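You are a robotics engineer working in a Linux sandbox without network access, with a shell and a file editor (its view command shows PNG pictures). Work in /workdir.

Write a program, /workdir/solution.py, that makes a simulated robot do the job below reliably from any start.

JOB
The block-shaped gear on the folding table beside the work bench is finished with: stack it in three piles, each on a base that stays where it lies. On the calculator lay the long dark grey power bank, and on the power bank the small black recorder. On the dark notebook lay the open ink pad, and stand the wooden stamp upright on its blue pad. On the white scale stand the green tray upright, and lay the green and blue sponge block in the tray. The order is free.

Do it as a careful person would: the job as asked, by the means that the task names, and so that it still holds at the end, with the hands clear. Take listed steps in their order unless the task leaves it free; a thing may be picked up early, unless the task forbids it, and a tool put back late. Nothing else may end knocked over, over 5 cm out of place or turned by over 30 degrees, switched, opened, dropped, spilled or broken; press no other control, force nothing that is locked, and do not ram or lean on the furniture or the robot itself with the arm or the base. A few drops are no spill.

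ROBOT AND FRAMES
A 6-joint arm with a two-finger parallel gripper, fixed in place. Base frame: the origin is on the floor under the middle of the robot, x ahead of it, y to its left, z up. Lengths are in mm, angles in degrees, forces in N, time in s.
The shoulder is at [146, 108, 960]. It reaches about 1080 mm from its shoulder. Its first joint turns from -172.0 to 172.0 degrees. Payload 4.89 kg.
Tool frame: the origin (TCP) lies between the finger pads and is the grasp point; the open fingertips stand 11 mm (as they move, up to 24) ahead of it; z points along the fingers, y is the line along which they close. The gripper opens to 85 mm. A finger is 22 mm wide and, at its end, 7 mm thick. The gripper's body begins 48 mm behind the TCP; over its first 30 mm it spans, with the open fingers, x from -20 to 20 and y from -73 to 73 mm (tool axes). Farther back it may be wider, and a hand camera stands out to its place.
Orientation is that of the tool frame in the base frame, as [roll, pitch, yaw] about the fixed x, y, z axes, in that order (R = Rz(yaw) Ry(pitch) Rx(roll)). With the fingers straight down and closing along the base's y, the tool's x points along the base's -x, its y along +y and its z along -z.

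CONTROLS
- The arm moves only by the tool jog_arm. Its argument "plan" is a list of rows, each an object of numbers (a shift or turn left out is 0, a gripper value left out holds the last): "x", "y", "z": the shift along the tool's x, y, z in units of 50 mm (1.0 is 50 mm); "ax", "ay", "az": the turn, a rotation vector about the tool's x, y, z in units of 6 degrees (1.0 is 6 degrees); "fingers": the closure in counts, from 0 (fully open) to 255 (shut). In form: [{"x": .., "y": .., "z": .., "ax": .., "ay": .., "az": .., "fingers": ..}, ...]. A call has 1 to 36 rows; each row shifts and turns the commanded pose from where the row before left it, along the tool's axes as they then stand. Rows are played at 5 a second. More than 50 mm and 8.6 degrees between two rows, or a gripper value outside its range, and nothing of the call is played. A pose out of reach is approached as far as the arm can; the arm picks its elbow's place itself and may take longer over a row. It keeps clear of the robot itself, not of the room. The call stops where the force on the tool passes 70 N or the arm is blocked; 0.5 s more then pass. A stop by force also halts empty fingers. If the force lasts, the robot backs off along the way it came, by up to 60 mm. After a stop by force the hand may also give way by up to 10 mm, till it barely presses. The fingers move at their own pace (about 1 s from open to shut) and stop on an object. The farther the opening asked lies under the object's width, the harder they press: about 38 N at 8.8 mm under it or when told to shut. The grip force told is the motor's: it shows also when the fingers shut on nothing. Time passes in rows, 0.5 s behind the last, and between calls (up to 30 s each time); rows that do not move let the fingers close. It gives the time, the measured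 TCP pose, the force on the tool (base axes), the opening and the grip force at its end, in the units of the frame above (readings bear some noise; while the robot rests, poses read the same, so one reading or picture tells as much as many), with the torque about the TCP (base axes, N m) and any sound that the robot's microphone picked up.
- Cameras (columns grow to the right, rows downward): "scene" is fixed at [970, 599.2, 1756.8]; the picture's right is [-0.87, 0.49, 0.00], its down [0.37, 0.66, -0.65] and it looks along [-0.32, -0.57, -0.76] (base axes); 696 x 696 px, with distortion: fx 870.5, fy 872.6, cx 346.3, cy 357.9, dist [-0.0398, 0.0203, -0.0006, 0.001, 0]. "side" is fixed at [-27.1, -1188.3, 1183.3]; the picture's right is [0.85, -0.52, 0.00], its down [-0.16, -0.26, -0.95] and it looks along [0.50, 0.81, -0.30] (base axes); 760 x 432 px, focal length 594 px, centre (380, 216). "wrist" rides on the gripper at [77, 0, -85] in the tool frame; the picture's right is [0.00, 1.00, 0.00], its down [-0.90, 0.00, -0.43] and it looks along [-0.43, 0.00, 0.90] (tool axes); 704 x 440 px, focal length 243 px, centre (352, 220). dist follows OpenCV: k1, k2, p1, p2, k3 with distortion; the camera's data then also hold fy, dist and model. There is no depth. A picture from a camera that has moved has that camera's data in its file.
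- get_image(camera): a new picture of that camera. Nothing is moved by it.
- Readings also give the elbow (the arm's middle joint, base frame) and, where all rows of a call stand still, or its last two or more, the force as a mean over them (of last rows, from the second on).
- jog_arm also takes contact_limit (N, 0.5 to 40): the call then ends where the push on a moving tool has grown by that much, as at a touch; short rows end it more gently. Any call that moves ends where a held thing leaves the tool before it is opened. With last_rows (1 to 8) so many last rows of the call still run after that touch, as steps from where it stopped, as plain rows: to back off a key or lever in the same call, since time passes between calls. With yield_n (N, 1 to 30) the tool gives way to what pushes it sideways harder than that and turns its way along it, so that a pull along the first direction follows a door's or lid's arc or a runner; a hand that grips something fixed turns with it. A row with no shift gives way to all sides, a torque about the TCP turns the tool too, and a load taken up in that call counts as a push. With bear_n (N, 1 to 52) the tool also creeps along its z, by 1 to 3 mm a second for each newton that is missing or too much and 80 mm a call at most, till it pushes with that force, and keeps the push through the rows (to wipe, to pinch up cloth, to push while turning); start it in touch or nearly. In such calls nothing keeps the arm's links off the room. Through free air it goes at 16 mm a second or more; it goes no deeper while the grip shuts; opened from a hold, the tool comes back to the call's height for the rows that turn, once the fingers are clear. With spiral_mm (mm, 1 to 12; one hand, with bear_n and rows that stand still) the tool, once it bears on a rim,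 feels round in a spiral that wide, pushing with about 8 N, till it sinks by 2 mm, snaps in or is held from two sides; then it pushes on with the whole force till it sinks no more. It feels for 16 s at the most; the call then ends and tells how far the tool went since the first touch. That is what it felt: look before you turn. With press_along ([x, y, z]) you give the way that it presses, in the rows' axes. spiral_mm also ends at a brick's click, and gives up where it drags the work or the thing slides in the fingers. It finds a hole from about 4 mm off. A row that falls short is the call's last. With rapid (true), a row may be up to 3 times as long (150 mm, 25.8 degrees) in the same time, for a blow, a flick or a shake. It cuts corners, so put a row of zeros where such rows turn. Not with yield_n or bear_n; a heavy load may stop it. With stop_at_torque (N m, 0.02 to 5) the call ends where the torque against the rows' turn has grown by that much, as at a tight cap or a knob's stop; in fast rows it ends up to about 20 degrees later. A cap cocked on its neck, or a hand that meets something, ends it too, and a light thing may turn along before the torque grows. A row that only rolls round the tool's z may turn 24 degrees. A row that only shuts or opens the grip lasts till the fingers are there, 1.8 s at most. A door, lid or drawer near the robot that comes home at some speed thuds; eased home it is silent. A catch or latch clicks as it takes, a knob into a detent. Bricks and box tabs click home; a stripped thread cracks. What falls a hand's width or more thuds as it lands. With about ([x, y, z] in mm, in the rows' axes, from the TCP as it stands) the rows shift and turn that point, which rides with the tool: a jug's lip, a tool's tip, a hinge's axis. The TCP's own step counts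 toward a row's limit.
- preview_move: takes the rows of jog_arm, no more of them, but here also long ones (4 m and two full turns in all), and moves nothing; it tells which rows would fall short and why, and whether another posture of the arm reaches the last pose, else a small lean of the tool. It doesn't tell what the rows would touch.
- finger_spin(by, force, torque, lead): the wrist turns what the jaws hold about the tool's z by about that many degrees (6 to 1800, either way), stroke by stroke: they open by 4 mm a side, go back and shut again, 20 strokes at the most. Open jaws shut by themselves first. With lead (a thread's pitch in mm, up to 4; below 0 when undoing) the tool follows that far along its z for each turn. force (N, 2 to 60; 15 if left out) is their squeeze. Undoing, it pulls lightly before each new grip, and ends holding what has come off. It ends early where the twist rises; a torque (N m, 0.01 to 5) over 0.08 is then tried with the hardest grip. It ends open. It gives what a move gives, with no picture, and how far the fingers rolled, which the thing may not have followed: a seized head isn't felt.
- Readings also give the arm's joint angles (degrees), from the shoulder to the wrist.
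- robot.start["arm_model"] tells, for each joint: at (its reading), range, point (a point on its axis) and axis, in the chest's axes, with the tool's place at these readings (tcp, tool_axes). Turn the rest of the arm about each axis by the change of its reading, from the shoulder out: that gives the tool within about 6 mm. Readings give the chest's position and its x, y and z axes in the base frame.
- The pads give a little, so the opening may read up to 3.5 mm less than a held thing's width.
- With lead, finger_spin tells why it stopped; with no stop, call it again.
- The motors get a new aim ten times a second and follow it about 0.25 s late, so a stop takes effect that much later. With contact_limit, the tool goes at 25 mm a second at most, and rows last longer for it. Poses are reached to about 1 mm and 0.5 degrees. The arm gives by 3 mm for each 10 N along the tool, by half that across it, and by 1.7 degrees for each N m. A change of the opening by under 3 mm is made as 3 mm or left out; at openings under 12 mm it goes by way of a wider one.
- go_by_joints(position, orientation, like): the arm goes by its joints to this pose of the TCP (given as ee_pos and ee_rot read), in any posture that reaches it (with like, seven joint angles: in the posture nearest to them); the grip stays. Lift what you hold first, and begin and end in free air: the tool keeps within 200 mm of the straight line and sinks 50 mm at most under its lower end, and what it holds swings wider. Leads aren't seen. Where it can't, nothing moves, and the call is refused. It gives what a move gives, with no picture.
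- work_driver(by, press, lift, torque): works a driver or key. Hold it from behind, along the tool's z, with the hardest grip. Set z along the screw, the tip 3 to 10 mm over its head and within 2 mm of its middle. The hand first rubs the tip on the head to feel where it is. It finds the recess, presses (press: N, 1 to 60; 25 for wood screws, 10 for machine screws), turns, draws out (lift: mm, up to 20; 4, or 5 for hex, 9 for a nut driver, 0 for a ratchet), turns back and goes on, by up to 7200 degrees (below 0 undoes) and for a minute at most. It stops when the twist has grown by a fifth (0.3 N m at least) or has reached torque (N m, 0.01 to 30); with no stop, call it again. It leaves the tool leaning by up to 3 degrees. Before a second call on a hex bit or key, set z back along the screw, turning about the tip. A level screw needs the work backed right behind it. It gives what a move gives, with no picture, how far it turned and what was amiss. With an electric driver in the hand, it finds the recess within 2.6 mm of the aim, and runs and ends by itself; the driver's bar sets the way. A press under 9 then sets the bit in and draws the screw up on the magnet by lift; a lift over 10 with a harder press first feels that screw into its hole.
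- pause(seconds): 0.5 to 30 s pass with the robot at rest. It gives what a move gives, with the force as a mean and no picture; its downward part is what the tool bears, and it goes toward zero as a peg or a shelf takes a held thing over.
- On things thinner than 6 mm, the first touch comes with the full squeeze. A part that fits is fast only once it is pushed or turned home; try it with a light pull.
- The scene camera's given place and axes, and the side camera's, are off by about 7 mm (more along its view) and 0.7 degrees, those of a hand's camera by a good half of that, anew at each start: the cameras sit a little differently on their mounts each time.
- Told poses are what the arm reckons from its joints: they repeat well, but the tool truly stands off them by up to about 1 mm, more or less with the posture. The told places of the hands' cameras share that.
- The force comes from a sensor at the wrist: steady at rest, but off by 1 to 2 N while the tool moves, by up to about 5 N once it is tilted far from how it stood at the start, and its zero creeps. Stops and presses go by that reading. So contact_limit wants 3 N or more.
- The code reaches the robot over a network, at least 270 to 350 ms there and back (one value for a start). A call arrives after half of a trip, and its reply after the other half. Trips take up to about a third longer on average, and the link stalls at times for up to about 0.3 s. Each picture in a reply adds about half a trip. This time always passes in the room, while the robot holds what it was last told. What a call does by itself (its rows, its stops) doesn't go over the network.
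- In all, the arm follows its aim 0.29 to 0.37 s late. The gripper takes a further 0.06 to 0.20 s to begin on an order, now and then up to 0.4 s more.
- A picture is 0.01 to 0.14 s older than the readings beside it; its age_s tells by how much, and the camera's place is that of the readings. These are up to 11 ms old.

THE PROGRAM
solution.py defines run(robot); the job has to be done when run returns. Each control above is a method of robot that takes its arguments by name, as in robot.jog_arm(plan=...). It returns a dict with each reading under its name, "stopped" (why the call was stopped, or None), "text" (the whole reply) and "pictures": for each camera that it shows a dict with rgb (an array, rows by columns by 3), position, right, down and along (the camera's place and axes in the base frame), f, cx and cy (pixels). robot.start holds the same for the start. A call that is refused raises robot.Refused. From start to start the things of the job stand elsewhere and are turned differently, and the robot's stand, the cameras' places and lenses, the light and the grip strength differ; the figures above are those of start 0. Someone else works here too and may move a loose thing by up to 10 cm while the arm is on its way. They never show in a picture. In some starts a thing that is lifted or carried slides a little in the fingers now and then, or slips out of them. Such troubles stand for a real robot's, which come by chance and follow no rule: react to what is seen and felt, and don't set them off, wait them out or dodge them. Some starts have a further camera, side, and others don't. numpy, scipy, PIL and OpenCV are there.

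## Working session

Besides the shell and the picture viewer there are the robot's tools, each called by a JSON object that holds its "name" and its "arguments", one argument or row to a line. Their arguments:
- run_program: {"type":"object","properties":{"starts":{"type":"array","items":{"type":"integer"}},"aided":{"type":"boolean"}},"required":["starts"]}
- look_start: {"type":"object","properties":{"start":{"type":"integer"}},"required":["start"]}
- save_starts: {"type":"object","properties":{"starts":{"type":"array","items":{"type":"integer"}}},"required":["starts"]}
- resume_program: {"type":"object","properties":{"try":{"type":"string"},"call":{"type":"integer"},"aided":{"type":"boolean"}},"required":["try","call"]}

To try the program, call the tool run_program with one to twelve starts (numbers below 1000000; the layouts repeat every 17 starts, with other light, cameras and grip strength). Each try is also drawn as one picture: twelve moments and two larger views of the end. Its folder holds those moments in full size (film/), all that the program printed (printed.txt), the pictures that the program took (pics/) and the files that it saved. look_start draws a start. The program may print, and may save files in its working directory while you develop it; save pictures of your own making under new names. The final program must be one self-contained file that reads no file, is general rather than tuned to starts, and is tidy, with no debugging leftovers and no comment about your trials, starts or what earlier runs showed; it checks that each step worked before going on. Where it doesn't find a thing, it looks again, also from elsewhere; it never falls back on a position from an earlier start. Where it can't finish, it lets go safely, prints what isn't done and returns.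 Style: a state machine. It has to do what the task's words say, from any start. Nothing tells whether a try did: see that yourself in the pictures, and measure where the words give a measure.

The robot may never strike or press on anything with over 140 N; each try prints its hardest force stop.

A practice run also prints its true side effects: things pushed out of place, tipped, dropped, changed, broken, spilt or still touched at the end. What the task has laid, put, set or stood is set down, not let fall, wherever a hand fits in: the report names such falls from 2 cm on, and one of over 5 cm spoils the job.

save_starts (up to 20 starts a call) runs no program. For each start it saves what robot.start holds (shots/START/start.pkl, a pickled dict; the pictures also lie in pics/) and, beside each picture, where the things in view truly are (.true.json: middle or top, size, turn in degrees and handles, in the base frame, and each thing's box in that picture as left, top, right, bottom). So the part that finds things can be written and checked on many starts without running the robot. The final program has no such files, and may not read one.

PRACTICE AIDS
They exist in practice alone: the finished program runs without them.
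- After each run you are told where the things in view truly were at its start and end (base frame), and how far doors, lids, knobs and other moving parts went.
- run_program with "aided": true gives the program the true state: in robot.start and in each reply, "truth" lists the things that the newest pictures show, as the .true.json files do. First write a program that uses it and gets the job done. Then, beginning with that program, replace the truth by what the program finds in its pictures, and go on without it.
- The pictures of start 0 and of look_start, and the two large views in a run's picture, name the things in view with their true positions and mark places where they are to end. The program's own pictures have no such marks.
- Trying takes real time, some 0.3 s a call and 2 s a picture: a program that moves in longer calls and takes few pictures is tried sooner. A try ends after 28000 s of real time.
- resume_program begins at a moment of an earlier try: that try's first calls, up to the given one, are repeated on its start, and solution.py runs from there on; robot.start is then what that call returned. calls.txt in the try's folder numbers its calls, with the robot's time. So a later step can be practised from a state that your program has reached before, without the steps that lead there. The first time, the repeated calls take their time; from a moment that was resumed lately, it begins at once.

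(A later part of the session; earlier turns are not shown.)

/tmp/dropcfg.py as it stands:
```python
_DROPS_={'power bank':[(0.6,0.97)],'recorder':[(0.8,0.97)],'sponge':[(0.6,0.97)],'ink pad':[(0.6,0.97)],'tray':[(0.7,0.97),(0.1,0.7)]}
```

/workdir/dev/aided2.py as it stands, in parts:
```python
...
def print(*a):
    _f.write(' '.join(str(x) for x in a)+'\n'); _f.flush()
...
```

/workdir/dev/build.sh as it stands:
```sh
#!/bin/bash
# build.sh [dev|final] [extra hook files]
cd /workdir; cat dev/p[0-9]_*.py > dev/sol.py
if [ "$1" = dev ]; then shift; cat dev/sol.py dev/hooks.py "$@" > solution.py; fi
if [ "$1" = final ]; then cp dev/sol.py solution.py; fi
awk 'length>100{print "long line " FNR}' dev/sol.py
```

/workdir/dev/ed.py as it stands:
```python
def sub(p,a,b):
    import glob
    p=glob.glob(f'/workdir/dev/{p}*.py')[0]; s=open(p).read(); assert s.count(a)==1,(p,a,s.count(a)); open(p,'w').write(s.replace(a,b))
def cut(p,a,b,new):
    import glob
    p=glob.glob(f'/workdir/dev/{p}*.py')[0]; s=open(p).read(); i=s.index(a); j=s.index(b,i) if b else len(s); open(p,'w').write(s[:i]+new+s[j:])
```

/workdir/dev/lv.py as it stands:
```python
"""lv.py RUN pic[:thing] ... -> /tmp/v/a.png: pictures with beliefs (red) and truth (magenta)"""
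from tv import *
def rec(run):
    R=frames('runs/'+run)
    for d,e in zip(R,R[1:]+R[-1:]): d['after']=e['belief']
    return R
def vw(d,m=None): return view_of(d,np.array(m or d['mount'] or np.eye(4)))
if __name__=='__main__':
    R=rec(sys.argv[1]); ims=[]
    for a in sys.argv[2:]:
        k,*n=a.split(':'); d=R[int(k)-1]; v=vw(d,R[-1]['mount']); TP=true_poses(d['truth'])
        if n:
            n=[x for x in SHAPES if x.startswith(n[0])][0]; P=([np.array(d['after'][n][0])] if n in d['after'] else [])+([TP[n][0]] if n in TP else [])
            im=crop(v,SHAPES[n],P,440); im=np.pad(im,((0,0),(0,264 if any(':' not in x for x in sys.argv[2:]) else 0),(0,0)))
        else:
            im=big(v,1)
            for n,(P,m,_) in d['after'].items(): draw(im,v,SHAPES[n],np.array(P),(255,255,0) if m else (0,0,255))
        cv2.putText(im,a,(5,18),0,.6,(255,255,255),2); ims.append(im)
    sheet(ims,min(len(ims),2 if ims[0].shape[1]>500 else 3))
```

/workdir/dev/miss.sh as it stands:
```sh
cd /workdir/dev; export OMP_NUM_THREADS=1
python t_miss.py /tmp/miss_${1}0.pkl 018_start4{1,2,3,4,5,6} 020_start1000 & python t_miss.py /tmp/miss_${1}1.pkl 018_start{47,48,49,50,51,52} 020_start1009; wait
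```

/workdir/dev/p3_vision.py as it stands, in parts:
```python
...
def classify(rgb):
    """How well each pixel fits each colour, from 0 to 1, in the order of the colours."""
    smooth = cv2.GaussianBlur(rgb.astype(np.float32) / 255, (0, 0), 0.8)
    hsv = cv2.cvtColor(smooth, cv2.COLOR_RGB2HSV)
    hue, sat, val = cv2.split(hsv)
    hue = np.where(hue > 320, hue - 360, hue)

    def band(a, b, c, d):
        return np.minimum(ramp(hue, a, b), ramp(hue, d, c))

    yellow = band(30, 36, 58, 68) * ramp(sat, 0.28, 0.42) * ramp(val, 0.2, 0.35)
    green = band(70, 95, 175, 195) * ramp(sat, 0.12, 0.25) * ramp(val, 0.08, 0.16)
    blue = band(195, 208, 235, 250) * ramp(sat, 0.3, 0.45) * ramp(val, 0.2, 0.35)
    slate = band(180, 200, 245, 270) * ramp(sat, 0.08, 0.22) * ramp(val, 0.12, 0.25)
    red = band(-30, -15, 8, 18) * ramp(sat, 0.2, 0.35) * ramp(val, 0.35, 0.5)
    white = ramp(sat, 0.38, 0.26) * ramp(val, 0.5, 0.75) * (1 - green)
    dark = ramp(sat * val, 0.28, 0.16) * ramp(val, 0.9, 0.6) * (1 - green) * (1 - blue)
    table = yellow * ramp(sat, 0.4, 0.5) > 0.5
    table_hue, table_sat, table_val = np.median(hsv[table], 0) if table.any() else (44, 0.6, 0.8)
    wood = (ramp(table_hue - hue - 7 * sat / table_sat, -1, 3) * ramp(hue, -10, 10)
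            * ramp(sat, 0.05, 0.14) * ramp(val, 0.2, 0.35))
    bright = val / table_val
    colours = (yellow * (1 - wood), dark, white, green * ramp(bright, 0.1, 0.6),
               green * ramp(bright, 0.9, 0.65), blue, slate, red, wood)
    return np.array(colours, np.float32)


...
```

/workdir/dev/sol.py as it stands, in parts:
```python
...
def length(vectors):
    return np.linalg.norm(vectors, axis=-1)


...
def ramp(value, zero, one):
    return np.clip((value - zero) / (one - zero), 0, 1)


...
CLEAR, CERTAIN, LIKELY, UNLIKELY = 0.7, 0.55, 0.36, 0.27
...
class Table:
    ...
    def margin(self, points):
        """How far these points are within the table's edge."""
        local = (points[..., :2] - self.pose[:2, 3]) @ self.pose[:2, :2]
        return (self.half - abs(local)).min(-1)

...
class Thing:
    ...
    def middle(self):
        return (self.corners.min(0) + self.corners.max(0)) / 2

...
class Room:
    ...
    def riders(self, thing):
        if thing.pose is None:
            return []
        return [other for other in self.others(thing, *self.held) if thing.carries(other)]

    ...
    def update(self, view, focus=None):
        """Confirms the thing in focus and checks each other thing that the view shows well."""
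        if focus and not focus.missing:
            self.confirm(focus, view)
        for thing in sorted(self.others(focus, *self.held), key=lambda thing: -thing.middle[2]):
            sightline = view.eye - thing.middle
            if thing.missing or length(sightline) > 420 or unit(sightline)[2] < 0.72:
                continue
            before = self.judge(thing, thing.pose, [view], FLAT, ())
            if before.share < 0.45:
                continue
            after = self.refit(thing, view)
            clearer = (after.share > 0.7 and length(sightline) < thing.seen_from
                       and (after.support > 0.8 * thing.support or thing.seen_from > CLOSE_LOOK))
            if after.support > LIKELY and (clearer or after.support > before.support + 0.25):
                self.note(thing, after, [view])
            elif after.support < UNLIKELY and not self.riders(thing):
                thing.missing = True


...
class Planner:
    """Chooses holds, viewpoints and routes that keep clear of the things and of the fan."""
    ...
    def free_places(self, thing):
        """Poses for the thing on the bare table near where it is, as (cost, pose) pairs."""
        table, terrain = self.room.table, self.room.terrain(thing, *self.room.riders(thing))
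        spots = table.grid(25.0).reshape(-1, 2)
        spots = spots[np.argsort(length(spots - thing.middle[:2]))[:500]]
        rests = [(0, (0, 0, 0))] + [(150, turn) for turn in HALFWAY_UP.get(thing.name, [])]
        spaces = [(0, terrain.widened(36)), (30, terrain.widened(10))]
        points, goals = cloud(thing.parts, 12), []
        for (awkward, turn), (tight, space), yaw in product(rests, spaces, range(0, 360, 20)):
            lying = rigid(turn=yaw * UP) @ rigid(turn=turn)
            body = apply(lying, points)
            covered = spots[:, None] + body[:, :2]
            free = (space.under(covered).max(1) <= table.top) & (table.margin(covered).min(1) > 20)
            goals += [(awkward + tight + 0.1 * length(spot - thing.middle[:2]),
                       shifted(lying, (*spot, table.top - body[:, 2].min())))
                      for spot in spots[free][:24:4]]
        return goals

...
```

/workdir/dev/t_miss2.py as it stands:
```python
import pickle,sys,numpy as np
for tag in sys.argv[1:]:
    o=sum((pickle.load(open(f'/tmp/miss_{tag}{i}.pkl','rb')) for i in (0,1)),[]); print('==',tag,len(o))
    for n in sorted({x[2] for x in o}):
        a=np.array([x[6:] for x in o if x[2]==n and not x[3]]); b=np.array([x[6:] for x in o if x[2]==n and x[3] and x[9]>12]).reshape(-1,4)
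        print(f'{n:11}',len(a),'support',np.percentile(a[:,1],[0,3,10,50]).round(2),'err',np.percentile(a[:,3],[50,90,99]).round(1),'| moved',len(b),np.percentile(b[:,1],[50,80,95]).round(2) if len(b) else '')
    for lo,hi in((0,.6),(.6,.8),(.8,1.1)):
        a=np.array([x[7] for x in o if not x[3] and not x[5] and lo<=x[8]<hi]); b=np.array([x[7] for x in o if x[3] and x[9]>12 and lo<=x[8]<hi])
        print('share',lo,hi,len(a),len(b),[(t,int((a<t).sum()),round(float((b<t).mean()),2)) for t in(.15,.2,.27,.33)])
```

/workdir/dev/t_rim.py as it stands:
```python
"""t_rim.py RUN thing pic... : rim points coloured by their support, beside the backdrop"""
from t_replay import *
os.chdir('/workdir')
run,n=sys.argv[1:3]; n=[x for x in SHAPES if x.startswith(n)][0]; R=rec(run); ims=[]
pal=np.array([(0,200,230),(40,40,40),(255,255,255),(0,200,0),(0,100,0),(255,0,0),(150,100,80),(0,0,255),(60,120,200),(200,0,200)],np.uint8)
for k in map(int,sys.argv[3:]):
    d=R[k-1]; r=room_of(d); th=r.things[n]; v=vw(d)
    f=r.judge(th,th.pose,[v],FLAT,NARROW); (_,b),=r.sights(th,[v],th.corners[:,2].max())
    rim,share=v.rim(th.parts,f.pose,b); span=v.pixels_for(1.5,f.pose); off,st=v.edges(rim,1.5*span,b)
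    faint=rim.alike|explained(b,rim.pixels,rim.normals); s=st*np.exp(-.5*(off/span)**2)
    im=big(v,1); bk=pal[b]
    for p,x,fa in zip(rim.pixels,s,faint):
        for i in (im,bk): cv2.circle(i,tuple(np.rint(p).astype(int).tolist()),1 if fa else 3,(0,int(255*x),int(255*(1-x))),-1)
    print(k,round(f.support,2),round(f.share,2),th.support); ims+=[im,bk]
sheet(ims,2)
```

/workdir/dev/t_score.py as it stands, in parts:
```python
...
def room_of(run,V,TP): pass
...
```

```bash
cd /workdir/dev; cp p3_vision.py /tmp/p3_a.py; python - <<'E'
from ed import *
sub('p3','''    dark = ramp(sat * val, 0.28, 0.16) * ramp(val, 0.9, 0.6) * (1 - green) * (1 - blue)
''','''    shaded = band(30, 36, 58, 68) * ramp(sat, 0.5, 0.7) * ramp(val, 0.1, 0.18)
    dark = (ramp(sat * val, 0.28, 0.16) * ramp(val, 0.9, 0.6)
            * (1 - green) * (1 - blue) * (1 - shaded))
''')
E
cd ..; bash dev/build.sh; bash dev/miss.sh b; python dev/t_miss2.py b; cd dev; (python t_replay.py 018_start4{1,2,3,4,5,6} 020_start1009 > /tmp/rb.txt; cp p3_vision.py /tmp/p3_b.py; cp /tmp/p3_a.py p3_vision.py; bash build.sh;  python t_replay.py 018_start4{1,2,3,4,5,6} 020_start1009 > /tmp/ra.txt; cp /tmp/p3_b.py p3_vision.py; bash build.sh); cat /tmp/ra.txt; echo; cat /tmp/rb.txt
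```

```text
== b 637
calculator  2 support [0.63 0.64 0.65 0.72] err [1.  1.2 1.2] | moved 0 
ink pad     70 support [0.42 0.5  0.57 0.69] err [1.2 2.8 3.8] | moved 34 [0.14 0.21 0.29]
notebook    67 support [0.27 0.39 0.44 0.56] err [1.3 2.8 4.5] | moved 9 [0.12 0.27 0.44]
power bank  53 support [0.47 0.48 0.49 0.61] err [1.2 2.3 3.4] | moved 22 [0.07 0.11 0.13]
recorder    37 support [0.57 0.58 0.64 0.71] err [0.8 1.6 2.9] | moved 32 [0.08 0.11 0.28]
scale       71 support [0.48 0.53 0.61 0.74] err [1.1 2.7 4.6] | moved 38 [0.09 0.2  0.28]
sponge      40 support [0.3  0.32 0.36 0.59] err [ 1.   3.8 10.8] | moved 28 [0.12 0.19 0.32]
stamp       33 support [0.36 0.48 0.5  0.59] err [0.9 1.9 3.4] | moved 31 [0.08 0.11 0.22]
tray        55 support [0.51 0.59 0.67 0.75] err [1.  2.  4.2] | moved 14 [0.11 0.16 0.27]
share 0 0.6 53 32 [(0.15, 0, 0.84), (0.2, 0, 0.91), (0.27, 0, 0.97), (0.33, 1, 0.97)]
share 0.6 0.8 71 48 [(0.15, 0, 0.71), (0.2, 0, 0.85), (0.27, 0, 0.94), (0.33, 2, 0.98)]
share 0.8 1.1 185 128 [(0.15, 0, 0.75), (0.2, 0, 0.82), (0.27, 0, 0.91), (0.33, 1, 0.98)]
calculator  7 err 0.7 1.7 yaw 0.3 support [0.59 0.63 0.68]
power bank  31 err 1.2 2.4 yaw 0.5 support [0.42 0.48 0.65]
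recorder    23 err 0.9 2.3 yaw 2.3 support [0.61 0.62 0.73]
tray        30 err 0.8 2.3 yaw 0.9 support [0.54 0.65 0.75]
sponge      24 err 0.9 1.9 yaw 0.7 support [0.49 0.51 0.62]
notebook    8 err 0.9 1.4 yaw 0.9 support [0.45 0.46 0.51]
ink pad     30 err 1.0 1.6 yaw 0.7 support [0.4  0.52 0.7 ]
stamp       31 err 1.0 1.9 yaw 3.1 support [0.38 0.5  0.58]
scale       5 err 1.3 2.1 yaw 0.4 support [0.77 0.77 0.79]

calculator  7 err 0.7 1.7 yaw 0.3 support [0.59 0.63 0.68]
power bank  31 err 1.2 2.4 yaw 0.5 support [0.43 0.49 0.65]
recorder    23 err 0.9 2.3 yaw 2.3 support [0.57 0.61 0.73]
tray        30 err 0.8 2.3 yaw 0.9 support [0.54 0.65 0.75]
sponge      24 err 0.9 1.9 yaw 0.7 support [0.49 0.51 0.62]
notebook    8 err 0.9 1.4 yaw 0.9 support [0.47 0.49 0.53]
ink pad     30 err 1.0 1.6 yaw 0.7 support [0.4  0.52 0.7 ]
stamp       31 err 1.0 1.9 yaw 3.1 support [0.38 0.5  0.58]
scale       5 err 1.3 2.1 yaw 0.4 support [0.77 0.77 0.79]
```

```bash
cd /workdir/dev; python - <<'E'
from ed import *
sub('p4','''            elif after.support < UNLIKELY and not self.riders(thing):''','''            elif after.support < UNLIKELY * ramp(after.share, 0, 0.7) and not self.riders(thing):''')
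sub('p6','''        spots = spots[np.argsort(length(spots - thing.middle[:2]))[:500]]
''','''        spots = spots[table.margin(spots) > 30]
        spots = spots[np.argsort(length(spots - thing.middle[:2]))]
''')
sub('p6','''"""Poses for the thing on the bare table near where it is, as (cost, pose) pairs."""''','''"""The nearest poses for the thing on the bare table, as (cost, pose) pairs."""''')
E
bash build.sh; cat > /tmp/t_free.py <<'E'
import sys; sys.path.insert(0,'/workdir/dev')
from t_replay import *
import time
os.chdir('/workdir'); R=rec('020_start1009'); r=room_of(R[23]); P=Planner(None,r)
for n in ('ink pad','tray','stamp'):
    t=time.time(); g=P.free_places(r.things[n]); g.sort(key=lambda x:x[0]); print(n,len(g),round(time.time()-t,1),[(round(c),p[:2,3].round().tolist()) for c,p in g[:3]])
E
python /tmp/t_free.py; cd ..
echo "_DROPS_={'power bank':[(0.5,0.97)],'recorder':[(0.5,0.97)],'sponge':[(0.4,0.97)],'ink pad':[(0.5,0.97)],'stamp':[(0.3,0.97)],'tray':[(0.3,0.97)]}" > /tmp/dropcfg.py; bash dev/build.sh dev /tmp/dropcfg.py dev/drop.py
```

```text
ink pad 216 0.7 [(40, [600.0, -100.0]), (40, [600.0, -100.0]), (52, [950.0, -425.0])]
tray 216 1.4 [(0, [750.0, -300.0]), (0, [750.0, -300.0]), (2, [725.0, -300.0])]
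stamp 432 0.6 [(1, [575.0, 200.0]), (1, [575.0, 200.0]), (1, [575.0, 200.0])]
```

{"name": "run_program", "arguments": {
  "starts": [53,54,55,56,57,58],
  "aided": true
}}

```text
start 53: the program ran to its end; ended at 588 s after 271 calls; force stops 0; side effects: none; picture: runs/021_start53/film.png
truly, at the start (base frame, mm): power bank middle [576.0, -43.0, 714.0], turned 150.0 degrees; calculator middle [740.0, -100.0, 710.0], turned 0.0 degrees; small recorder middle [620.0, -219.0, 715.0], turned 180.0 degrees; ink pad middle [643.0, -524.0, 708.0], turned 77.0 degrees; notebook middle [950.0, 100.0, 706.0], turned -90.0 degrees; rubber stamp middle [584.0, 125.0, 734.0], turned -97.0 degrees; ink pad top [678.0, -532.0, 714.0], turned 77.0 degrees; green parts tray middle [750.0, -300.0, 717.0], turned -90.0 degrees; kitchen scale pan top [750.0, 138.0, 718.0], turned 0.0 degrees; sponge middle [628.0, -383.0, 716.0]; pass tray top [750.0, -300.0, 704.0], turned -90.0 degrees; power bank key middle [525.0, -81.0, 728.0], slid to -0.0 (shut 0.0, open 2.0)
truly, at the end (base frame, mm): power bank middle [741.0, -101.0, 730.0], turned 0.0 degrees; calculator middle [738.0, -100.0, 710.0], turned -1.0 degrees; small recorder middle [741.0, -114.0, 758.0], turned 0.0 degrees; ink pad middle [950.0, 99.0, 721.0], turned -90.0 degrees; notebook middle [950.0, 100.0, 706.0], turned -90.0 degrees; rubber stamp middle [914.0, 98.0, 761.0], turned -90.0 degrees; ink pad top [914.0, 99.0, 727.0], turned -90.0 degrees; green parts tray middle [750.0, 140.0, 735.0], turned -90.0 degrees; kitchen scale pan top [750.0, 138.0, 718.0], turned 0.0 degrees; sponge middle [750.0, 140.0, 738.0]; pass tray top [750.0, 140.0, 722.0], turned -90.0 degrees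; desk fan vanes middle [946.0, -256.0, 965.0], turned to 0.0 degrees (shut 0.0, open 180.0); desk fan middle [939.0, -215.0, 899.0], turned 10.0 degrees; power bank key middle [766.0, -43.0, 748.0], slid to -0.0 (shut 0.0, open 2.0); desk fan speed dial middle [951.0, -284.0, 747.0], turned to 0.0 degrees (shut 0.0, open 120.0); folding table middle [799.0, -251.0, 350.0], turned -84.0 degrees
truly, parts that move: power bank key slides from 0 (shut) to 2 (open) mm: -0 at the start, -0 to -0 on the way, -0 at the end; desk fan vanes turns from 0 (shut) to 180 (open) degrees: -0 at the start, -0 to -0 on the way, 0 at the end; desk fan speed dial turns from 0 (shut) to 120 (open) degrees: 0 at the start, 0 to 0 on the way, 0 at the end; kitchen scale tare button slides from 0 (shut) to 2 (open) mm: -0 at the start, -0 to -0 on the way, -0 at the end
The power bank slipped from the fingers.
The power bank is not yet in its place on the calculator; trying again.
The recorder slipped from the fingers.
The recorder is not yet in its place on the power bank; trying again.
The sponge slipped from the fingers.
The sponge is not yet in its place on the tray; trying again.
The ink pad slipped from the fingers.
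The ink pad is not yet in its place on the notebook; trying again.
The stamp slipped from the fingers.
The stamp is not yet in its place on the ink pad; trying again.
The tray slipped from the fingers.
The tray is not yet in its place on the scale; trying again.
All three piles are stacked.
END {'power bank': 2, 'recorder': 2, 'sponge': 2, 'ink pad': 2, 'stamp': 2, 'tray': 2} {'notebook': 1, 'power bank': 1} [271, 78]

start 54: the program ran to its end; ended at 600 s after 249 calls; force stops 0; side effects: none; picture: runs/021_start54/film.png
truly, at the start (base frame, mm): power bank middle [540.0, -60.0, 714.0], turned 0.0 degrees; calculator middle [690.0, -150.0, 710.0], turned 0.0 degrees; small recorder middle [549.0, -246.0, 715.0], turned -124.0 degrees; ink pad middle [568.0, -568.0, 708.0], turned 108.0 degrees; notebook middle [900.0, 50.0, 706.0], turned -90.0 degrees; rubber stamp middle [538.0, 84.0, 734.0], turned -156.0 degrees; ink pad top [603.0, -557.0, 714.0], turned 108.0 degrees; green parts tray middle [700.0, -350.0, 717.0], turned -90.0 degrees; kitchen scale pan top [700.0, 88.0, 718.0], turned 0.0 degrees; sponge middle [542.0, -415.0, 716.0]; pass tray top [700.0, -350.0, 704.0], turned -90.0 degrees; power bank key middle [565.0, -1.0, 728.0], slid to -0.0 (shut 0.0, open 2.0); kitchen scale middle [700.0, 70.0, 709.0], turned 0.0 degrees; kitchen scale tare button middle [755.0, -16.0, 719.0], slid to -0.0 (shut 0.0, open 2.0)
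truly, at the end (base frame, mm): power bank middle [574.0, -76.0, 714.0], turned 18.0 degrees; calculator middle [690.0, -150.0, 710.0], turned 0.0 degrees; small recorder middle [549.0, -246.0, 715.0], turned -124.0 degrees; ink pad middle [907.0, 51.0, 721.0], turned 176.0 degrees; notebook middle [900.0, 50.0, 706.0], turned -90.0 degrees; rubber stamp middle [910.0, 85.0, 761.0], turned -3.0 degrees; ink pad top [910.0, 87.0, 727.0], turned 176.0 degrees; green parts tray middle [702.0, 90.0, 735.0], turned -92.0 degrees; kitchen scale pan top [701.0, 91.0, 718.0], turned -1.0 degrees; sponge middle [702.0, 92.0, 738.0]; pass tray top [702.0, 90.0, 722.0], turned -92.0 degrees; power bank key middle [579.0, -12.0, 728.0], slid to -0.0 (shut 0.0, open 2.0); desk fan vanes middle [896.0, -306.0, 965.0], turned to 0.0 degrees (shut 0.0, open 180.0); desk fan middle [889.0, -265.0, 899.0], turned 10.0 degrees; kitchen scale tare button middle [753.0, -14.0, 719.0], slid to -0.0 (shut 0.0, open 2.0); kitchen scale middle [700.0, 73.0, 709.0], turned -1.0 degrees
truly, parts that move: power bank key slides from 0 (shut) to 2 (open) mm: -0 at the start, -0 to -0 on the way, -0 at the end; kitchen scale tare button slides from 0 (shut) to 2 (open) mm: -0 at the start, -0 to -0 on the way, -0 at the end; desk fan vanes turns from 0 (shut) to 180 (open) degrees: -0 at the start, -0 to -0 on the way, 0 at the end; desk fan speed dial turns from 0 (shut) to 120 (open) degrees: 0 at the start, 0 to 0 on the way, 0 at the end
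The power bank slipped from the fingers.
The power bank is not yet in its place on the calculator; trying again.
The power bank is not yet in its place on the calculator; trying again.
The power bank is not yet in its place on the calculator; trying again.
The power bank is not yet in its place on the calculator; trying again.
The power bank is not yet in its place on the calculator; trying again.
The power bank is not yet in its place on the calculator; trying again.
The power bank is not yet in its place on the calculator; trying again.
The power bank is not yet in its place on the calculator; trying again.
The power bank is not yet in its place on the calculator; trying again.
The sponge slipped from the fingers.
The sponge is not yet in its place on the tray; trying again.
The ink pad slipped from the fingers.
The ink pad is not yet in its place on the notebook; trying again.
The stamp slipped from the fingers.
The stamp is not yet in its place on the ink pad; trying again.
The stamp is not yet in its place on the ink pad; trying again.
The tray slipped from the fingers.
The tray is not yet in its place on the scale; trying again.
Not done: the power bank is not in its place on the calculator.
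Not done: the recorder is not in its place on the power bank.
END {'power bank': 10, 'sponge': 2, 'ink pad': 2, 'stamp': 3, 'tray': 2} {} [249, 78]

start 55: the program ran to its end; ended at 627 s after 272 calls; force stops 0; side effects: none; picture: runs/021_start55/film.png
truly, at the start (base frame, mm): power bank middle [511.0, -55.0, 714.0], turned -161.0 degrees; calculator middle [655.0, -120.0, 710.0], turned -12.0 degrees; small recorder middle [530.0, -220.0, 715.0], turned 173.0 degrees; ink pad middle [606.0, -542.0, 708.0], turned -131.0 degrees; notebook middle [904.0, 67.0, 706.0], turned 3.0 degrees; rubber stamp middle [487.0, 214.0, 734.0], turned -21.0 degrees; ink pad top [579.0, -518.0, 714.0], turned -131.0 degrees; green parts tray middle [700.0, -300.0, 717.0], turned -90.0 degrees; kitchen scale pan top [700.0, 138.0, 718.0], turned 0.0 degrees; sponge middle [547.0, -348.0, 716.0]; pass tray top [700.0, -300.0, 704.0], turned -90.0 degrees
truly, at the end (base frame, mm): power bank middle [655.0, -121.0, 730.0], turned 168.0 degrees; calculator middle [655.0, -120.0, 710.0], turned -12.0 degrees; small recorder middle [573.0, -109.0, 715.0], turned 170.0 degrees; ink pad middle [893.0, 78.0, 721.0], turned -176.0 degrees; notebook middle [904.0, 67.0, 706.0], turned 3.0 degrees; rubber stamp middle [892.0, 115.0, 761.0], turned 5.0 degrees; ink pad top [891.0, 114.0, 727.0], turned -176.0 degrees; green parts tray middle [700.0, 137.0, 735.0], turned -90.0 degrees; kitchen scale pan top [700.0, 138.0, 718.0], turned 0.0 degrees; sponge middle [699.0, 133.0, 738.0]; pass tray top [700.0, 137.0, 722.0], turned -90.0 degrees; power bank key middle [618.0, -174.0, 741.0], slid to -0.0 (shut 0.0, open 2.0); desk fan vanes middle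 [896.0, -256.0, 965.0], turned to 0.0 degrees (shut 0.0, open 180.0); desk fan middle [889.0, -215.0, 899.0], turned 10.0 degrees; kitchen scale tare button middle [755.0, 34.0, 719.0], slid to -0.0 (shut 0.0, open 2.0); desk fan speed dial middle [901.0, -284.0, 747.0], turned to 0.0 degrees (shut 0.0, open 120.0)
truly, parts that move: desk fan vanes turns from 0 (shut) to 180 (open) degrees: -0 at the start, -0 to -0 on the way, 0 at the end; desk fan speed dial turns from 0 (shut) to 120 (open) degrees: 0 at the start, 0 to 0 on the way, 0 at the end; power bank key slides from 0 (shut) to 2 (open) mm: -0 at the start, -0 to -0 on the way, -0 at the end; kitchen scale tare button slides from 0 (shut) to 2 (open) mm: -0 at the start, -0 to -0 on the way, -0 at the end
The power bank slipped from the fingers.
The power bank is not yet in its place on the calculator; trying again.
The recorder slipped from the fingers.
The recorder is not yet in its place on the power bank; trying again.
The recorder is not yet in its place on the power bank; trying again.
The recorder is not yet in its place on the power bank; trying again.
The recorder is not yet in its place on the power bank; trying again.
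The recorder is not yet in its place on the power bank; trying again.
The recorder is not yet in its place on the power bank; trying again.
The recorder is not yet in its place on the power bank; trying again.
The recorder is not yet in its place on the power bank; trying again.
The recorder is not yet in its place on the power bank; trying again.
The sponge slipped from the fingers.
The sponge is not yet in its place on the tray; trying again.
The ink pad slipped from the fingers.
The ink pad is not yet in its place on the notebook; trying again.
The stamp slipped from the fingers.
The stamp is not yet in its place on the ink pad; trying again.
The tray slipped from the fingers.
The tray is not yet in its place on the scale; trying again.
Not done: the recorder is not in its place on the power bank.
END {'power bank': 2, 'recorder': 10, 'sponge': 2, 'ink pad': 2, 'stamp': 2, 'tray': 2} {} [272, 83]

start 56: the program ran to its end; ended at 541 s after 245 calls; force stops 0; side effects: none; picture: runs/021_start56/film.png
truly, at the start (base frame, mm): power bank middle [538.0, 1.0, 714.0], turned -17.0 degrees; calculator middle [690.0, -100.0, 710.0], turned 0.0 degrees; small recorder middle [524.0, -176.0, 715.0], turned -99.0 degrees; ink pad middle [627.0, -611.0, 708.0], turned -88.0 degrees; notebook middle [918.0, 125.0, 706.0], turned -177.0 degrees; rubber stamp middle [501.0, 203.0, 734.0], turned 83.0 degrees; ink pad top [591.0, -613.0, 714.0], turned -88.0 degrees; green parts tray middle [700.0, -300.0, 717.0], turned -90.0 degrees; kitchen scale pan top [700.0, 138.0, 718.0], turned 0.0 degrees; sponge middle [600.0, -458.0, 716.0]; pass tray top [700.0, -300.0, 704.0], turned -90.0 degrees; power bank key middle [579.0, 50.0, 728.0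], slid to -0.0 (shut 0.0, open 2.0); kitchen scale middle [700.0, 120.0, 709.0], turned 0.0 degrees; kitchen scale tare button middle [755.0, 34.0, 719.0], slid to -0.0 (shut 0.0, open 2.0)
truly, at the end (base frame, mm): power bank middle [692.0, -103.0, 730.0], turned 180.0 degrees; calculator middle [691.0, -101.0, 710.0], turned -1.0 degrees; small recorder middle [692.0, -90.0, 760.0], turned 0.0 degrees; ink pad middle [916.0, 124.0, 721.0], turned -177.0 degrees; notebook middle [918.0, 125.0, 706.0], turned -177.0 degrees; rubber stamp middle [917.0, 161.0, 761.0], turned -176.0 degrees; ink pad top [914.0, 160.0, 727.0], turned -177.0 degrees; green parts tray middle [702.0, 137.0, 735.0], turned -90.0 degrees; kitchen scale pan top [700.0, 138.0, 718.0], turned 0.0 degrees; sponge middle [702.0, 137.0, 738.0]; pass tray top [702.0, 137.0, 722.0], turned -90.0 degrees; power bank key middle [666.0, -162.0, 741.0], slid to -0.0 (shut 0.0, open 2.0); desk fan vanes middle [896.0, -256.0, 965.0], turned to 0.0 degrees (shut 0.0, open 180.0); desk fan middle [889.0, -215.0, 899.0], turned 10.0 degrees; kitchen scale tare button middle [755.0, 34.0, 719.0], slid to -0.0 (shut 0.0, open 2.0); desk fan speed dial middle [901.0, -284.0, 747.0], turned to 0.0 degrees (shut 0.0, open 120.0)
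truly, parts that move: power bank key slides from 0 (shut) to 2 (open) mm: -0 at the start, -0 to -0 on the way, -0 at the end; kitchen scale tare button slides from 0 (shut) to 2 (open) mm: -0 at the start, -0 to -0 on the way, -0 at the end; desk fan vanes turns from 0 (shut) to 180 (open) degrees: -0 at the start, -0 to -0 on the way, 0 at the end; desk fan speed dial turns from 0 (shut) to 120 (open) degrees: 0 at the start, 0 to 0 on the way, 0 at the end
The power bank slipped from the fingers.
The power bank is not yet in its place on the calculator; trying again.
The recorder slipped from the fingers.
The recorder is not yet in its place on the power bank; trying again.
The sponge slipped from the fingers.
The sponge is not yet in its place on the tray; trying again.
The ink pad slipped from the fingers.
The ink pad is not yet in its place on the notebook; trying again.
The stamp slipped from the fingers.
The stamp is not yet in its place on the ink pad; trying again.
The tray slipped from the fingers.
The tray is not yet in its place on the scale; trying again.
All three piles are stacked.
END {'power bank': 2, 'recorder': 2, 'sponge': 2, 'ink pad': 2, 'stamp': 2, 'tray': 2} {} [245, 67]

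start 57: the program ran to its end; ended at 549 s after 253 calls; force stops 0; side effects: none; picture: runs/021_start57/film.png
truly, at the start (base frame, mm): power bank middle [574.0, -20.0, 714.0], turned 19.0 degrees; calculator middle [740.0, -100.0, 710.0], turned 0.0 degrees; small recorder middle [605.0, -204.0, 715.0], turned -64.0 degrees; ink pad middle [675.0, -517.0, 708.0], turned -20.0 degrees; notebook middle [950.0, 100.0, 706.0], turned -90.0 degrees; rubber stamp middle [565.0, 202.0, 734.0], turned 59.0 degrees; ink pad top [663.0, -551.0, 714.0], turned -20.0 degrees; green parts tray middle [750.0, -300.0, 717.0], turned -90.0 degrees; kitchen scale pan top [750.0, 138.0, 718.0], turned 0.0 degrees; sponge middle [625.0, -353.0, 716.0]; pass tray top [750.0, -300.0, 704.0], turned -90.0 degrees; power bank key middle [579.0, 44.0, 728.0], slid to -0.0 (shut 0.0, open 2.0)
truly, at the end (base frame, mm): power bank middle [742.0, -102.0, 730.0], turned 0.0 degrees; calculator middle [740.0, -100.0, 710.0], turned 0.0 degrees; small recorder middle [742.0, -114.0, 758.0], turned 0.0 degrees; ink pad middle [950.0, 97.0, 721.0], turned -90.0 degrees; notebook middle [950.0, 100.0, 706.0], turned -90.0 degrees; rubber stamp middle [915.0, 98.0, 761.0], turned 90.0 degrees; ink pad top [914.0, 97.0, 727.0], turned -90.0 degrees; green parts tray middle [750.0, 138.0, 735.0], turned 0.0 degrees; kitchen scale pan top [750.0, 138.0, 718.0], turned 0.0 degrees; sponge middle [751.0, 143.0, 738.0]; pass tray top [750.0, 138.0, 722.0], turned 0.0 degrees; power bank key middle [766.0, -43.0, 748.0], slid to -0.0 (shut 0.0, open 2.0); desk fan vanes middle [946.0, -256.0, 965.0], turned to 0.0 degrees (shut 0.0, open 180.0); desk fan middle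 [939.0, -215.0, 899.0], turned 10.0 degrees; kitchen scale tare button middle [805.0, 34.0, 719.0], slid to -0.0 (shut 0.0, open 2.0); desk fan speed dial middle [951.0, -284.0, 747.0], turned to 0.0 degrees (shut 0.0, open 120.0)
truly, parts that move: power bank key slides from 0 (shut) to 2 (open) mm: -0 at the start, -0 to -0 on the way, -0 at the end; desk fan vanes turns from 0 (shut) to 180 (open) degrees: -0 at the start, -0 to -0 on the way, 0 at the end; desk fan speed dial turns from 0 (shut) to 120 (open) degrees: 0 at the start, 0 to 0 on the way, 0 at the end; kitchen scale tare button slides from 0 (shut) to 2 (open) mm: -0 at the start, -0 to -0 on the way, -0 at the end
The power bank slipped from the fingers.
The power bank is not yet in its place on the calculator; trying again.
The recorder slipped from the fingers.
The recorder is not yet in its place on the power bank; trying again.
The recorder is not yet in its place on the power bank; trying again.
The sponge slipped from the fingers.
The sponge is not yet in its place on the tray; trying again.
The ink pad slipped from the fingers.
The ink pad is not yet in its place on the notebook; trying again.
The stamp slipped from the fingers.
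The stamp is not yet in its place on the ink pad; trying again.
The tray slipped from the fingers.
The tray is not yet in its place on the scale; trying again.
All three piles are stacked.
END {'power bank': 2, 'recorder': 3, 'sponge': 2, 'ink pad': 2, 'stamp': 2, 'tray': 2} {} [253, 70]

start 58: the program ran to its end; ended at 665 s after 292 calls; force stops 0; side effects: none; picture: runs/021_start58/film.png
truly, at the start (base frame, mm): power bank middle [571.0, -23.0, 714.0], turned 14.0 degrees; calculator middle [740.0, -100.0, 710.0], turned 0.0 degrees; small recorder middle [600.0, -180.0, 715.0], turned -90.0 degrees; ink pad middle [686.0, -487.0, 708.0], turned 174.0 degrees; notebook middle [958.0, 106.0, 706.0], turned -91.0 degrees; rubber stamp middle [529.0, 178.0, 734.0], turned -118.0 degrees; ink pad top [690.0, -451.0, 714.0], turned 174.0 degrees; green parts tray middle [750.0, -300.0, 717.0], turned -90.0 degrees; kitchen scale pan top [750.0, 138.0, 718.0], turned 0.0 degrees; sponge middle [635.0, -283.0, 716.0]; pass tray top [750.0, -300.0, 704.0], turned -90.0 degrees; power bank key middle [581.0, 40.0, 728.0], slid to -0.0 (shut 0.0, open 2.0)
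truly, at the end (base frame, mm): power bank middle [741.0, -101.0, 730.0], turned 0.0 degrees; calculator middle [740.0, -100.0, 710.0], turned 0.0 degrees; small recorder middle [741.0, -115.0, 758.0], turned 0.0 degrees; ink pad middle [960.0, 105.0, 721.0], turned -91.0 degrees; notebook middle [958.0, 106.0, 706.0], turned -91.0 degrees; rubber stamp middle [923.0, 106.0, 761.0], turned -91.0 degrees; ink pad top [924.0, 105.0, 727.0], turned -91.0 degrees; green parts tray middle [751.0, 137.0, 735.0], turned -90.0 degrees; kitchen scale pan top [750.0, 138.0, 718.0], turned 0.0 degrees; sponge middle [751.0, 140.0, 738.0]; pass tray top [751.0, 137.0, 722.0], turned -90.0 degrees; power bank key middle [766.0, -43.0, 748.0], slid to -0.0 (shut 0.0, open 2.0); desk fan vanes middle [946.0, -256.0, 965.0], turned to 0.0 degrees (shut 0.0, open 180.0); desk fan middle [939.0, -215.0, 899.0], turned 10.0 degrees; kitchen scale tare button middle [805.0, 34.0, 719.0], slid to -0.0 (shut 0.0, open 2.0); desk fan speed dial middle [951.0, -284.0, 747.0], turned to 0.0 degrees (shut 0.0, open 120.0)
truly, parts that move: power bank key slides from 0 (shut) to 2 (open) mm: -0 at the start, -0 to -0 on the way, -0 at the end; desk fan vanes turns from 0 (shut) to 180 (open) degrees: -0 at the start, -0 to -0 on the way, 0 at the end; desk fan speed dial turns from 0 (shut) to 120 (open) degrees: 0 at the start, 0 to 0 on the way, 0 at the end; kitchen scale tare button slides from 0 (shut) to 2 (open) mm: -0 at the start, -0 to -0 on the way, -0 at the end
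The power bank slipped from the fingers.
The power bank is not yet in its place on the calculator; trying again.
The recorder slipped from the fingers.
The recorder is not yet in its place on the power bank; trying again.
The recorder was missed by the fingers.
The recorder is not yet in its place on the power bank; trying again.
The sponge slipped from the fingers.
The sponge is not yet in its place on the tray; trying again.
The ink pad slipped from the fingers.
The ink pad is not yet in its place on the notebook; trying again.
The stamp slipped from the fingers.
The stamp is not yet in its place on the ink pad; trying again.
The stamp is not yet in its place on the ink pad; trying again.
The tray slipped from the fingers.
The tray is not yet in its place on the scale; trying again.
All three piles are stacked.
END {'power bank': 2, 'recorder': 3, 'sponge': 2, 'ink pad': 2, 'stamp': 3, 'tray': 2} {} [292, 81]
```

```bash
cd /workdir; dev/ev2.sh runs/021_start54 | head -14 | cut -c1-150; dev/ev2.sh runs/021_start55 | head -18 | cut -c1-150; cat dev/t_plan.py
```

```text
== runs/021_start54
[CARRY power] DROP power bank 0.68
  p8 power bank True 2 0.63 at [599, -128, 700.0] tilt 0 err [1.4, 0.5, -0.0] yaw -0.7 tt 0
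taking power bank None
taking power bank None
taking power bank None
taking power bank None
taking power bank None
taking power bank None
APPROACH power bank None cpu 17
taking power bank None
  p10 power bank True 2 0.60 at [599, -128, 700.0] tilt 0 err [1, 1, -0.0] yaw -0.9 tt 0
taking power bank None
taking power bank None
== runs/021_start55
[CARRY power] DROP power bank 0.79
  p10 power bank True 2 0.71 at [552, -79, 700.0] tilt 0 err [-1.1, -1.4, 0.0] yaw -0.3 tt 0
[CARRY recorder] DROP recorder 0.64
  p18 recorder True 2 0.69 at [573, -111, 700.0] tilt 0 err [-0.3, -2.3, 0.0] yaw -0.3 tt 0
taking recorder None
taking recorder None
taking recorder None
taking recorder None
taking recorder None
APPROACH recorder None cpu 32
taking recorder None
  p21 recorder True 2 0.64 at [573, -111, 700.0] tilt 0 err [-0, -1.5, 0.0] yaw -0.3 tt 0
taking recorder None
taking recorder None
taking recorder None
taking recorder None
taking recorder None
from tv import *
import time
class R_: pass
def world(s):
    d=pickle.load(open(f'/workdir/shots/{s}/start.pkl','rb')); TP={}
    for f in glob.glob(f'/workdir/shots/{s}/pics/*.true.json'): TP.update(true_poses(json.load(open(f))['things']))
    r=R_(); r.start=d; arm=Arm(r); t=Table.__new__(Table); t.top=700; t.half=np.array([275,530.]); t.pose=rigid([*TP['tray'][0][:2,3]+49,700],(0,0,6)); t.parts=[solid(YELLOW, block(*np.outer(t.half, (-1, 1)), [0]))]
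    room=Room(t); TP['fan']=(rigid([*TP['tray'][0][:2,3]+(192,78),700]),0)
    for n,(P,_) in TP.items(): P=P.copy(); P[2,3]=700; room.things[n].pose=P; room.things[n].missing=False
    return arm,room,Planner(arm,room)
def put(arm,T): arm.reading=dict(ee_pos=T[:3,3],ee_rot=Rotation.from_matrix(T[:3,:3]).as_euler('xyz',degrees=True),width=85)
def gap(pl,T):
    p=pl.arm.posture(T); h=pl.room.fan_head(); return int(min(length(p.wrist-h).min()-45,length(apply(T,HAND_HULL)-h).min())-142)
def topview(room):
    H=room.terrain().heights; im=cv2.applyColorMap(np.clip((H-700)*3+40,0,255).astype(np.uint8),cv2.COLORMAP_BONE)
    cv2.polylines(im,[np.int32([((apply(room.table.pose,corners_of(room.table.parts))[[0,1,3,2],1::-1])+1400)/2])],True,(0,255,255)); return im
if __name__=='__main__':
  ims=[]
  for s in map(int,sys.argv[1:]):
    arm,room,pl=world(s); out=[]; t0=time.time(); im=topview(room)
    for k,st in enumerate(STEPS):
        th=room.things[st.thing]; goals=pl.seats(st); r=pl.taking(th,goals,[])
        if r is None: out.append(st.thing+' NONE'); continue
        hold,stn=r; c1=pl.stance(stn.tool,hold.grip,pl.surroundings(th))[0]; room.held=[th]+room.riders(th); put(arm,stn.tool); ters=pl.surroundings()
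        c,g=pl.putting(hold,stn.tool,goals,ters); c2=pl.stance(g.tool,hold.grip,ters)[0]
        arm.reading['width']=hold.grip.width; path=pl.route(g.tool); P=np.array(path)@inverse(hold.pose)
        cv2.polylines(im,[np.int32((P[:,1::-1,3]+1400)/2)],False,[(0,0,255),(0,255,0),(255,0,0),(255,0,255),(0,165,255),(255,255,0)][k])
        out.append(f'{st.thing[:5]} c{c1:.0f}/{c2:.0f} t{180-tilt_of(stn.tool):.0f} r{arm.posture(g.tool).reach:.0f} g{min(gap(pl,stn.tool),gap(pl,g.tool))}/{min(gap(pl,T) for T in path)} z{P[:,2,3].max()-700:.0f}')
        D=g.tool@inverse(stn.tool)
        for h in room.held: h.pose=D@h.pose
        room.held=[]; put(arm,g.tool)
    print(s,' | '.join(out),round(time.time()-t0,1))
    ims.append(cv2.addWeighted(im,.7,topview(room),.3,0)[900:1290,280:900])
  sheet(ims[:6],3)
```

```bash
cd /workdir/dev; grep -a -n "APPROACH\|^ *taking\|find power\|CHANGE" ../runs/021_start54/out.txt | sed -n 4,60p | uniq -f1 | cut -c1-130 | head -36; python lv.py 021_start54 8; cp /tmp/v/a.png /tmp/v/b1.png; python lv.py 021_start55 18; cp /tmp/v/a.png /tmp/v/b2.png; python - <<'E'
import cv2,numpy as np
cv2.imwrite('/tmp/v/a.png',np.hstack([cv2.imread('/tmp/v/b1.png'),cv2.imread('/tmp/v/b2.png')]))
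E
```

```text
31:       taking power bank ([-0.0, -0.0, 19.8], [540.5, -59.8, 719.8, -90.4, 0.0, 0.0], 85)
48:    CHANGE power bank [540.0, -60.0, 714.0] -> [598.0, -129.0, 714.0] 0
53:       find power bank True 1 0.60  at [600.0, -129.0, 700.0] tilt 0 err [1.7, 0.3, -0.0] yaw -0.7 truetilt 0
59:       find power bank True 2 0.63  at [599.0, -128.0, 700.0] tilt 0 err [1.4, 0.5, -0.0] yaw -0.7 truetilt 0
60:APPROACH power bank calculator cpu 16
61:       taking power bank None
67:APPROACH power bank None cpu 17
68:       taking power bank None
74:       find power bank True 1 0.67  at [600.0, -128.0, 700.0] tilt 0 err [1.5, 0.7, 0.0] yaw -0.8 truetilt 0
80:       find power bank True 2 0.60  at [599.0, -128.0, 700.0] tilt 0 err [1.0, 1.0, -0.0] yaw -0.9 truetilt 0
81:APPROACH power bank calculator cpu 20
82:       taking power bank None
88:APPROACH power bank None cpu 22
89:       taking power bank None
95:       find power bank True 1 0.52  at [598.0, -128.0, 700.0] tilt 0 err [-0.0, 1.0, 0.0] yaw -0.7 truetilt 0
101:       find power bank True 2 0.56  at [598.0, -128.0, 700.0] tilt 0 err [0.4, 0.9, -0.0] yaw -1.0 truetilt 0
102:APPROACH power bank calculator cpu 26
103:       taking power bank None
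109:APPROACH power bank None cpu 28
110:       taking power bank None
116:       find power bank True 1 0.68  at [599.0, -128.0, 700.0] tilt 0 err [1.2, 0.7, 0.0] yaw -0.7 truetilt 0
123:       find power bank True 2 0.60  at [599.0, -128.0, 700.0] tilt 0 err [0.8, 0.9, -0.0] yaw -0.8 truetilt 0
124:APPROACH power bank calculator cpu 33
125:       taking power bank None
131:APPROACH power bank None cpu 35
132:       taking power bank None
138:       find power bank True 1 0.60  at [598.0, -128.0, 700.0] tilt 0 err [-0.2, 1.1, 0.0] yaw -0.7 truetilt 0
144:       find power bank True 2 0.59  at [598.0, -128.0, 700.0] tilt 0 err [0.2, 1.0, -0.0] yaw -1.0 truetilt 0
145:APPROACH power bank calculator cpu 38
146:       taking power bank None
152:APPROACH power bank None cpu 39
153:       taking power bank NoneTraceback (most recent call last):
  File "/workdir/dev/lv.py", line 9, in <module>
    R=rec(sys.argv[1]); ims=[]
  File "/workdir/dev/lv.py", line 4, in rec
    R=frames('runs/'+run)
  File "/workdir/dev/ds.py", line 4, in frames
    log=[json.loads(l) for l in open(run+'/log.jsonl')]
                                ~~~~^^^^^^^^^^^^^^^^^^
FileNotFoundError: [Errno 2] No such file or directory: 'runs/021_start54/log.jsonl'
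Traceback (most recent call last):
  File "/workdir/dev/lv.py", line 9, in <module>
    R=rec(sys.argv[1]); ims=[]
  File "/workdir/dev/lv.py", line 4, in rec
    R=frames('runs/'+run)
  File "/workdir/dev/ds.py", line 4, in frames
    log=[json.loads(l) for l in open(run+'/log.jsonl')]
                                ~~~~^^^^^^^^^^^^^^^^^^
FileNotFoundError: [Errno 2] No such file or directory: 'runs/021_start55/log.jsonl'
```

View /tmp/v/a.png

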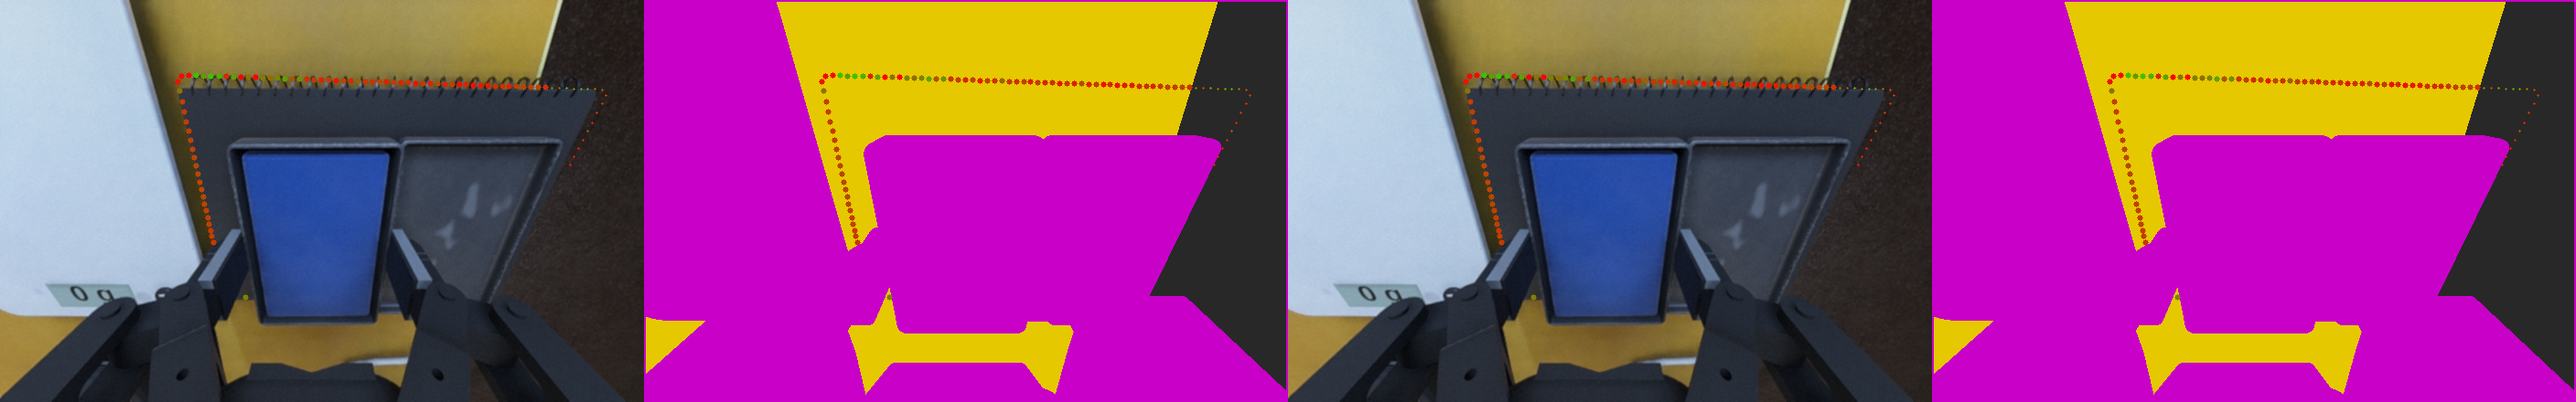

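```bash
cd /workdir; python dev/lv.py 021_start54 8 && cp /tmp/v/a.png /tmp/v/b1.png; python dev/lv.py 021_start55 18 && cp /tmp/v/a.png /tmp/v/b2.png; python - <<'E'
import cv2,numpy as np
cv2.imwrite('/tmp/v/a.png',np.hstack([cv2.imread('/tmp/v/b1.png'),cv2.imread('/tmp/v/b2.png')]))
E
grep -a "APPROACH power\|CHANGE power\|missed\|slip" runs/021_start54/out.txt | tail -8 | cut -c1-120; grep -a -n "GRIP power" -B8 -A12 runs/021_start54/out.txt | tail -24 | cut -c1-140
```

```text
APPROACH power bank None cpu 46
APPROACH power bank calculator cpu 49
APPROACH power bank None cpu 51
APPROACH power bank calculator cpu 56
APPROACH power bank None cpu 58
APPROACH power bank calculator cpu 63
APPROACH power bank None cpu 64
    CHANGE power bank [598.0, -129.0, 714.0] -> [574.0, -76.0, 714.0] 0
29-    #11 picture 5
30-       * power bank 0.74/1.00   at [541.0, -60.0, 700.0] tilt 0 err [0.5, 0.2, -0.0] yaw -0.4 truetilt 0 from 142
31-       taking power bank ([-0.0, -0.0, 19.8], [540.5, -59.8, 719.8, -90.4, 0.0, 0.0], 85)
32-    #12 jog 1   [541.0, -60.0, 754.4] [179.9, 0.0, 89.6] F [0.4, 0.0, -0.2] w 85.2 0.1 t 39.1  
33-REACH power bank calculator cpu 13
34-    #13 jog 10 {'contact_limit': 6}  [540.0, -60.0, 719.2] [-179.6, -0.5, 89.6] F [-0.1, -0.6, 0.1] w 85.2 0.1 t 42.0  
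35-    #14 picture 6
36-       * power bank 0.71/0.82   at [540.0, -60.0, 700.0] tilt 0 err [0.3, -0.2, 0.0] yaw -0.4 truetilt 0 from 114
37:GRIP power bank calculator cpu 13
38-    #15 jog 1  51 [539.6, -59.9, 719.4] [-179.6, -0.5, 89.7] F [-1.0, -0.1, 0.0] w 78.0 38.0 t 44.2  
39-CARRY power bank calculator cpu 13
40-    #16 jog 3   [539.8, -59.9, 746.5] [-179.5, -0.5, 89.6] F [0.5, -0.5, -5.0] w 78.0 38.1 t 46.3  
41-    DROP power bank 0.68
42-    #17 jog 8   [689.6, -151.6, 768.2] [179.7, -2.9, 89.7] F [0.4, -0.4, 0.1] w 84.5 0.1 t 48.9  
43-RELEASE power bank calculator cpu 14
44-    #18 jog 1   [689.5, -151.6, 773.4] [179.6, -2.8, 89.7] F [0.5, 0.0, 0.0] w 84.5 0.2 t 50.1  
45-LOCATE power bank calculator cpu 14
46-    #19 jog 2   [689.2, -151.5, 807.0] [179.5, -2.8, 89.7] F [0.2, 0.1, -0.5] w 84.5 0.1 t 51.6  
47-    #20 jog 9   [664.4, -166.3, 880.7] [-179.8, 0.1, 30.1] F [0.4, -0.5, 0.4] w 84.5 0.0 t 54.4  
48-    CHANGE power bank [540.0, -60.0, 714.0] -> [598.0, -129.0, 714.0] 0
49-    #21 picture 7
```

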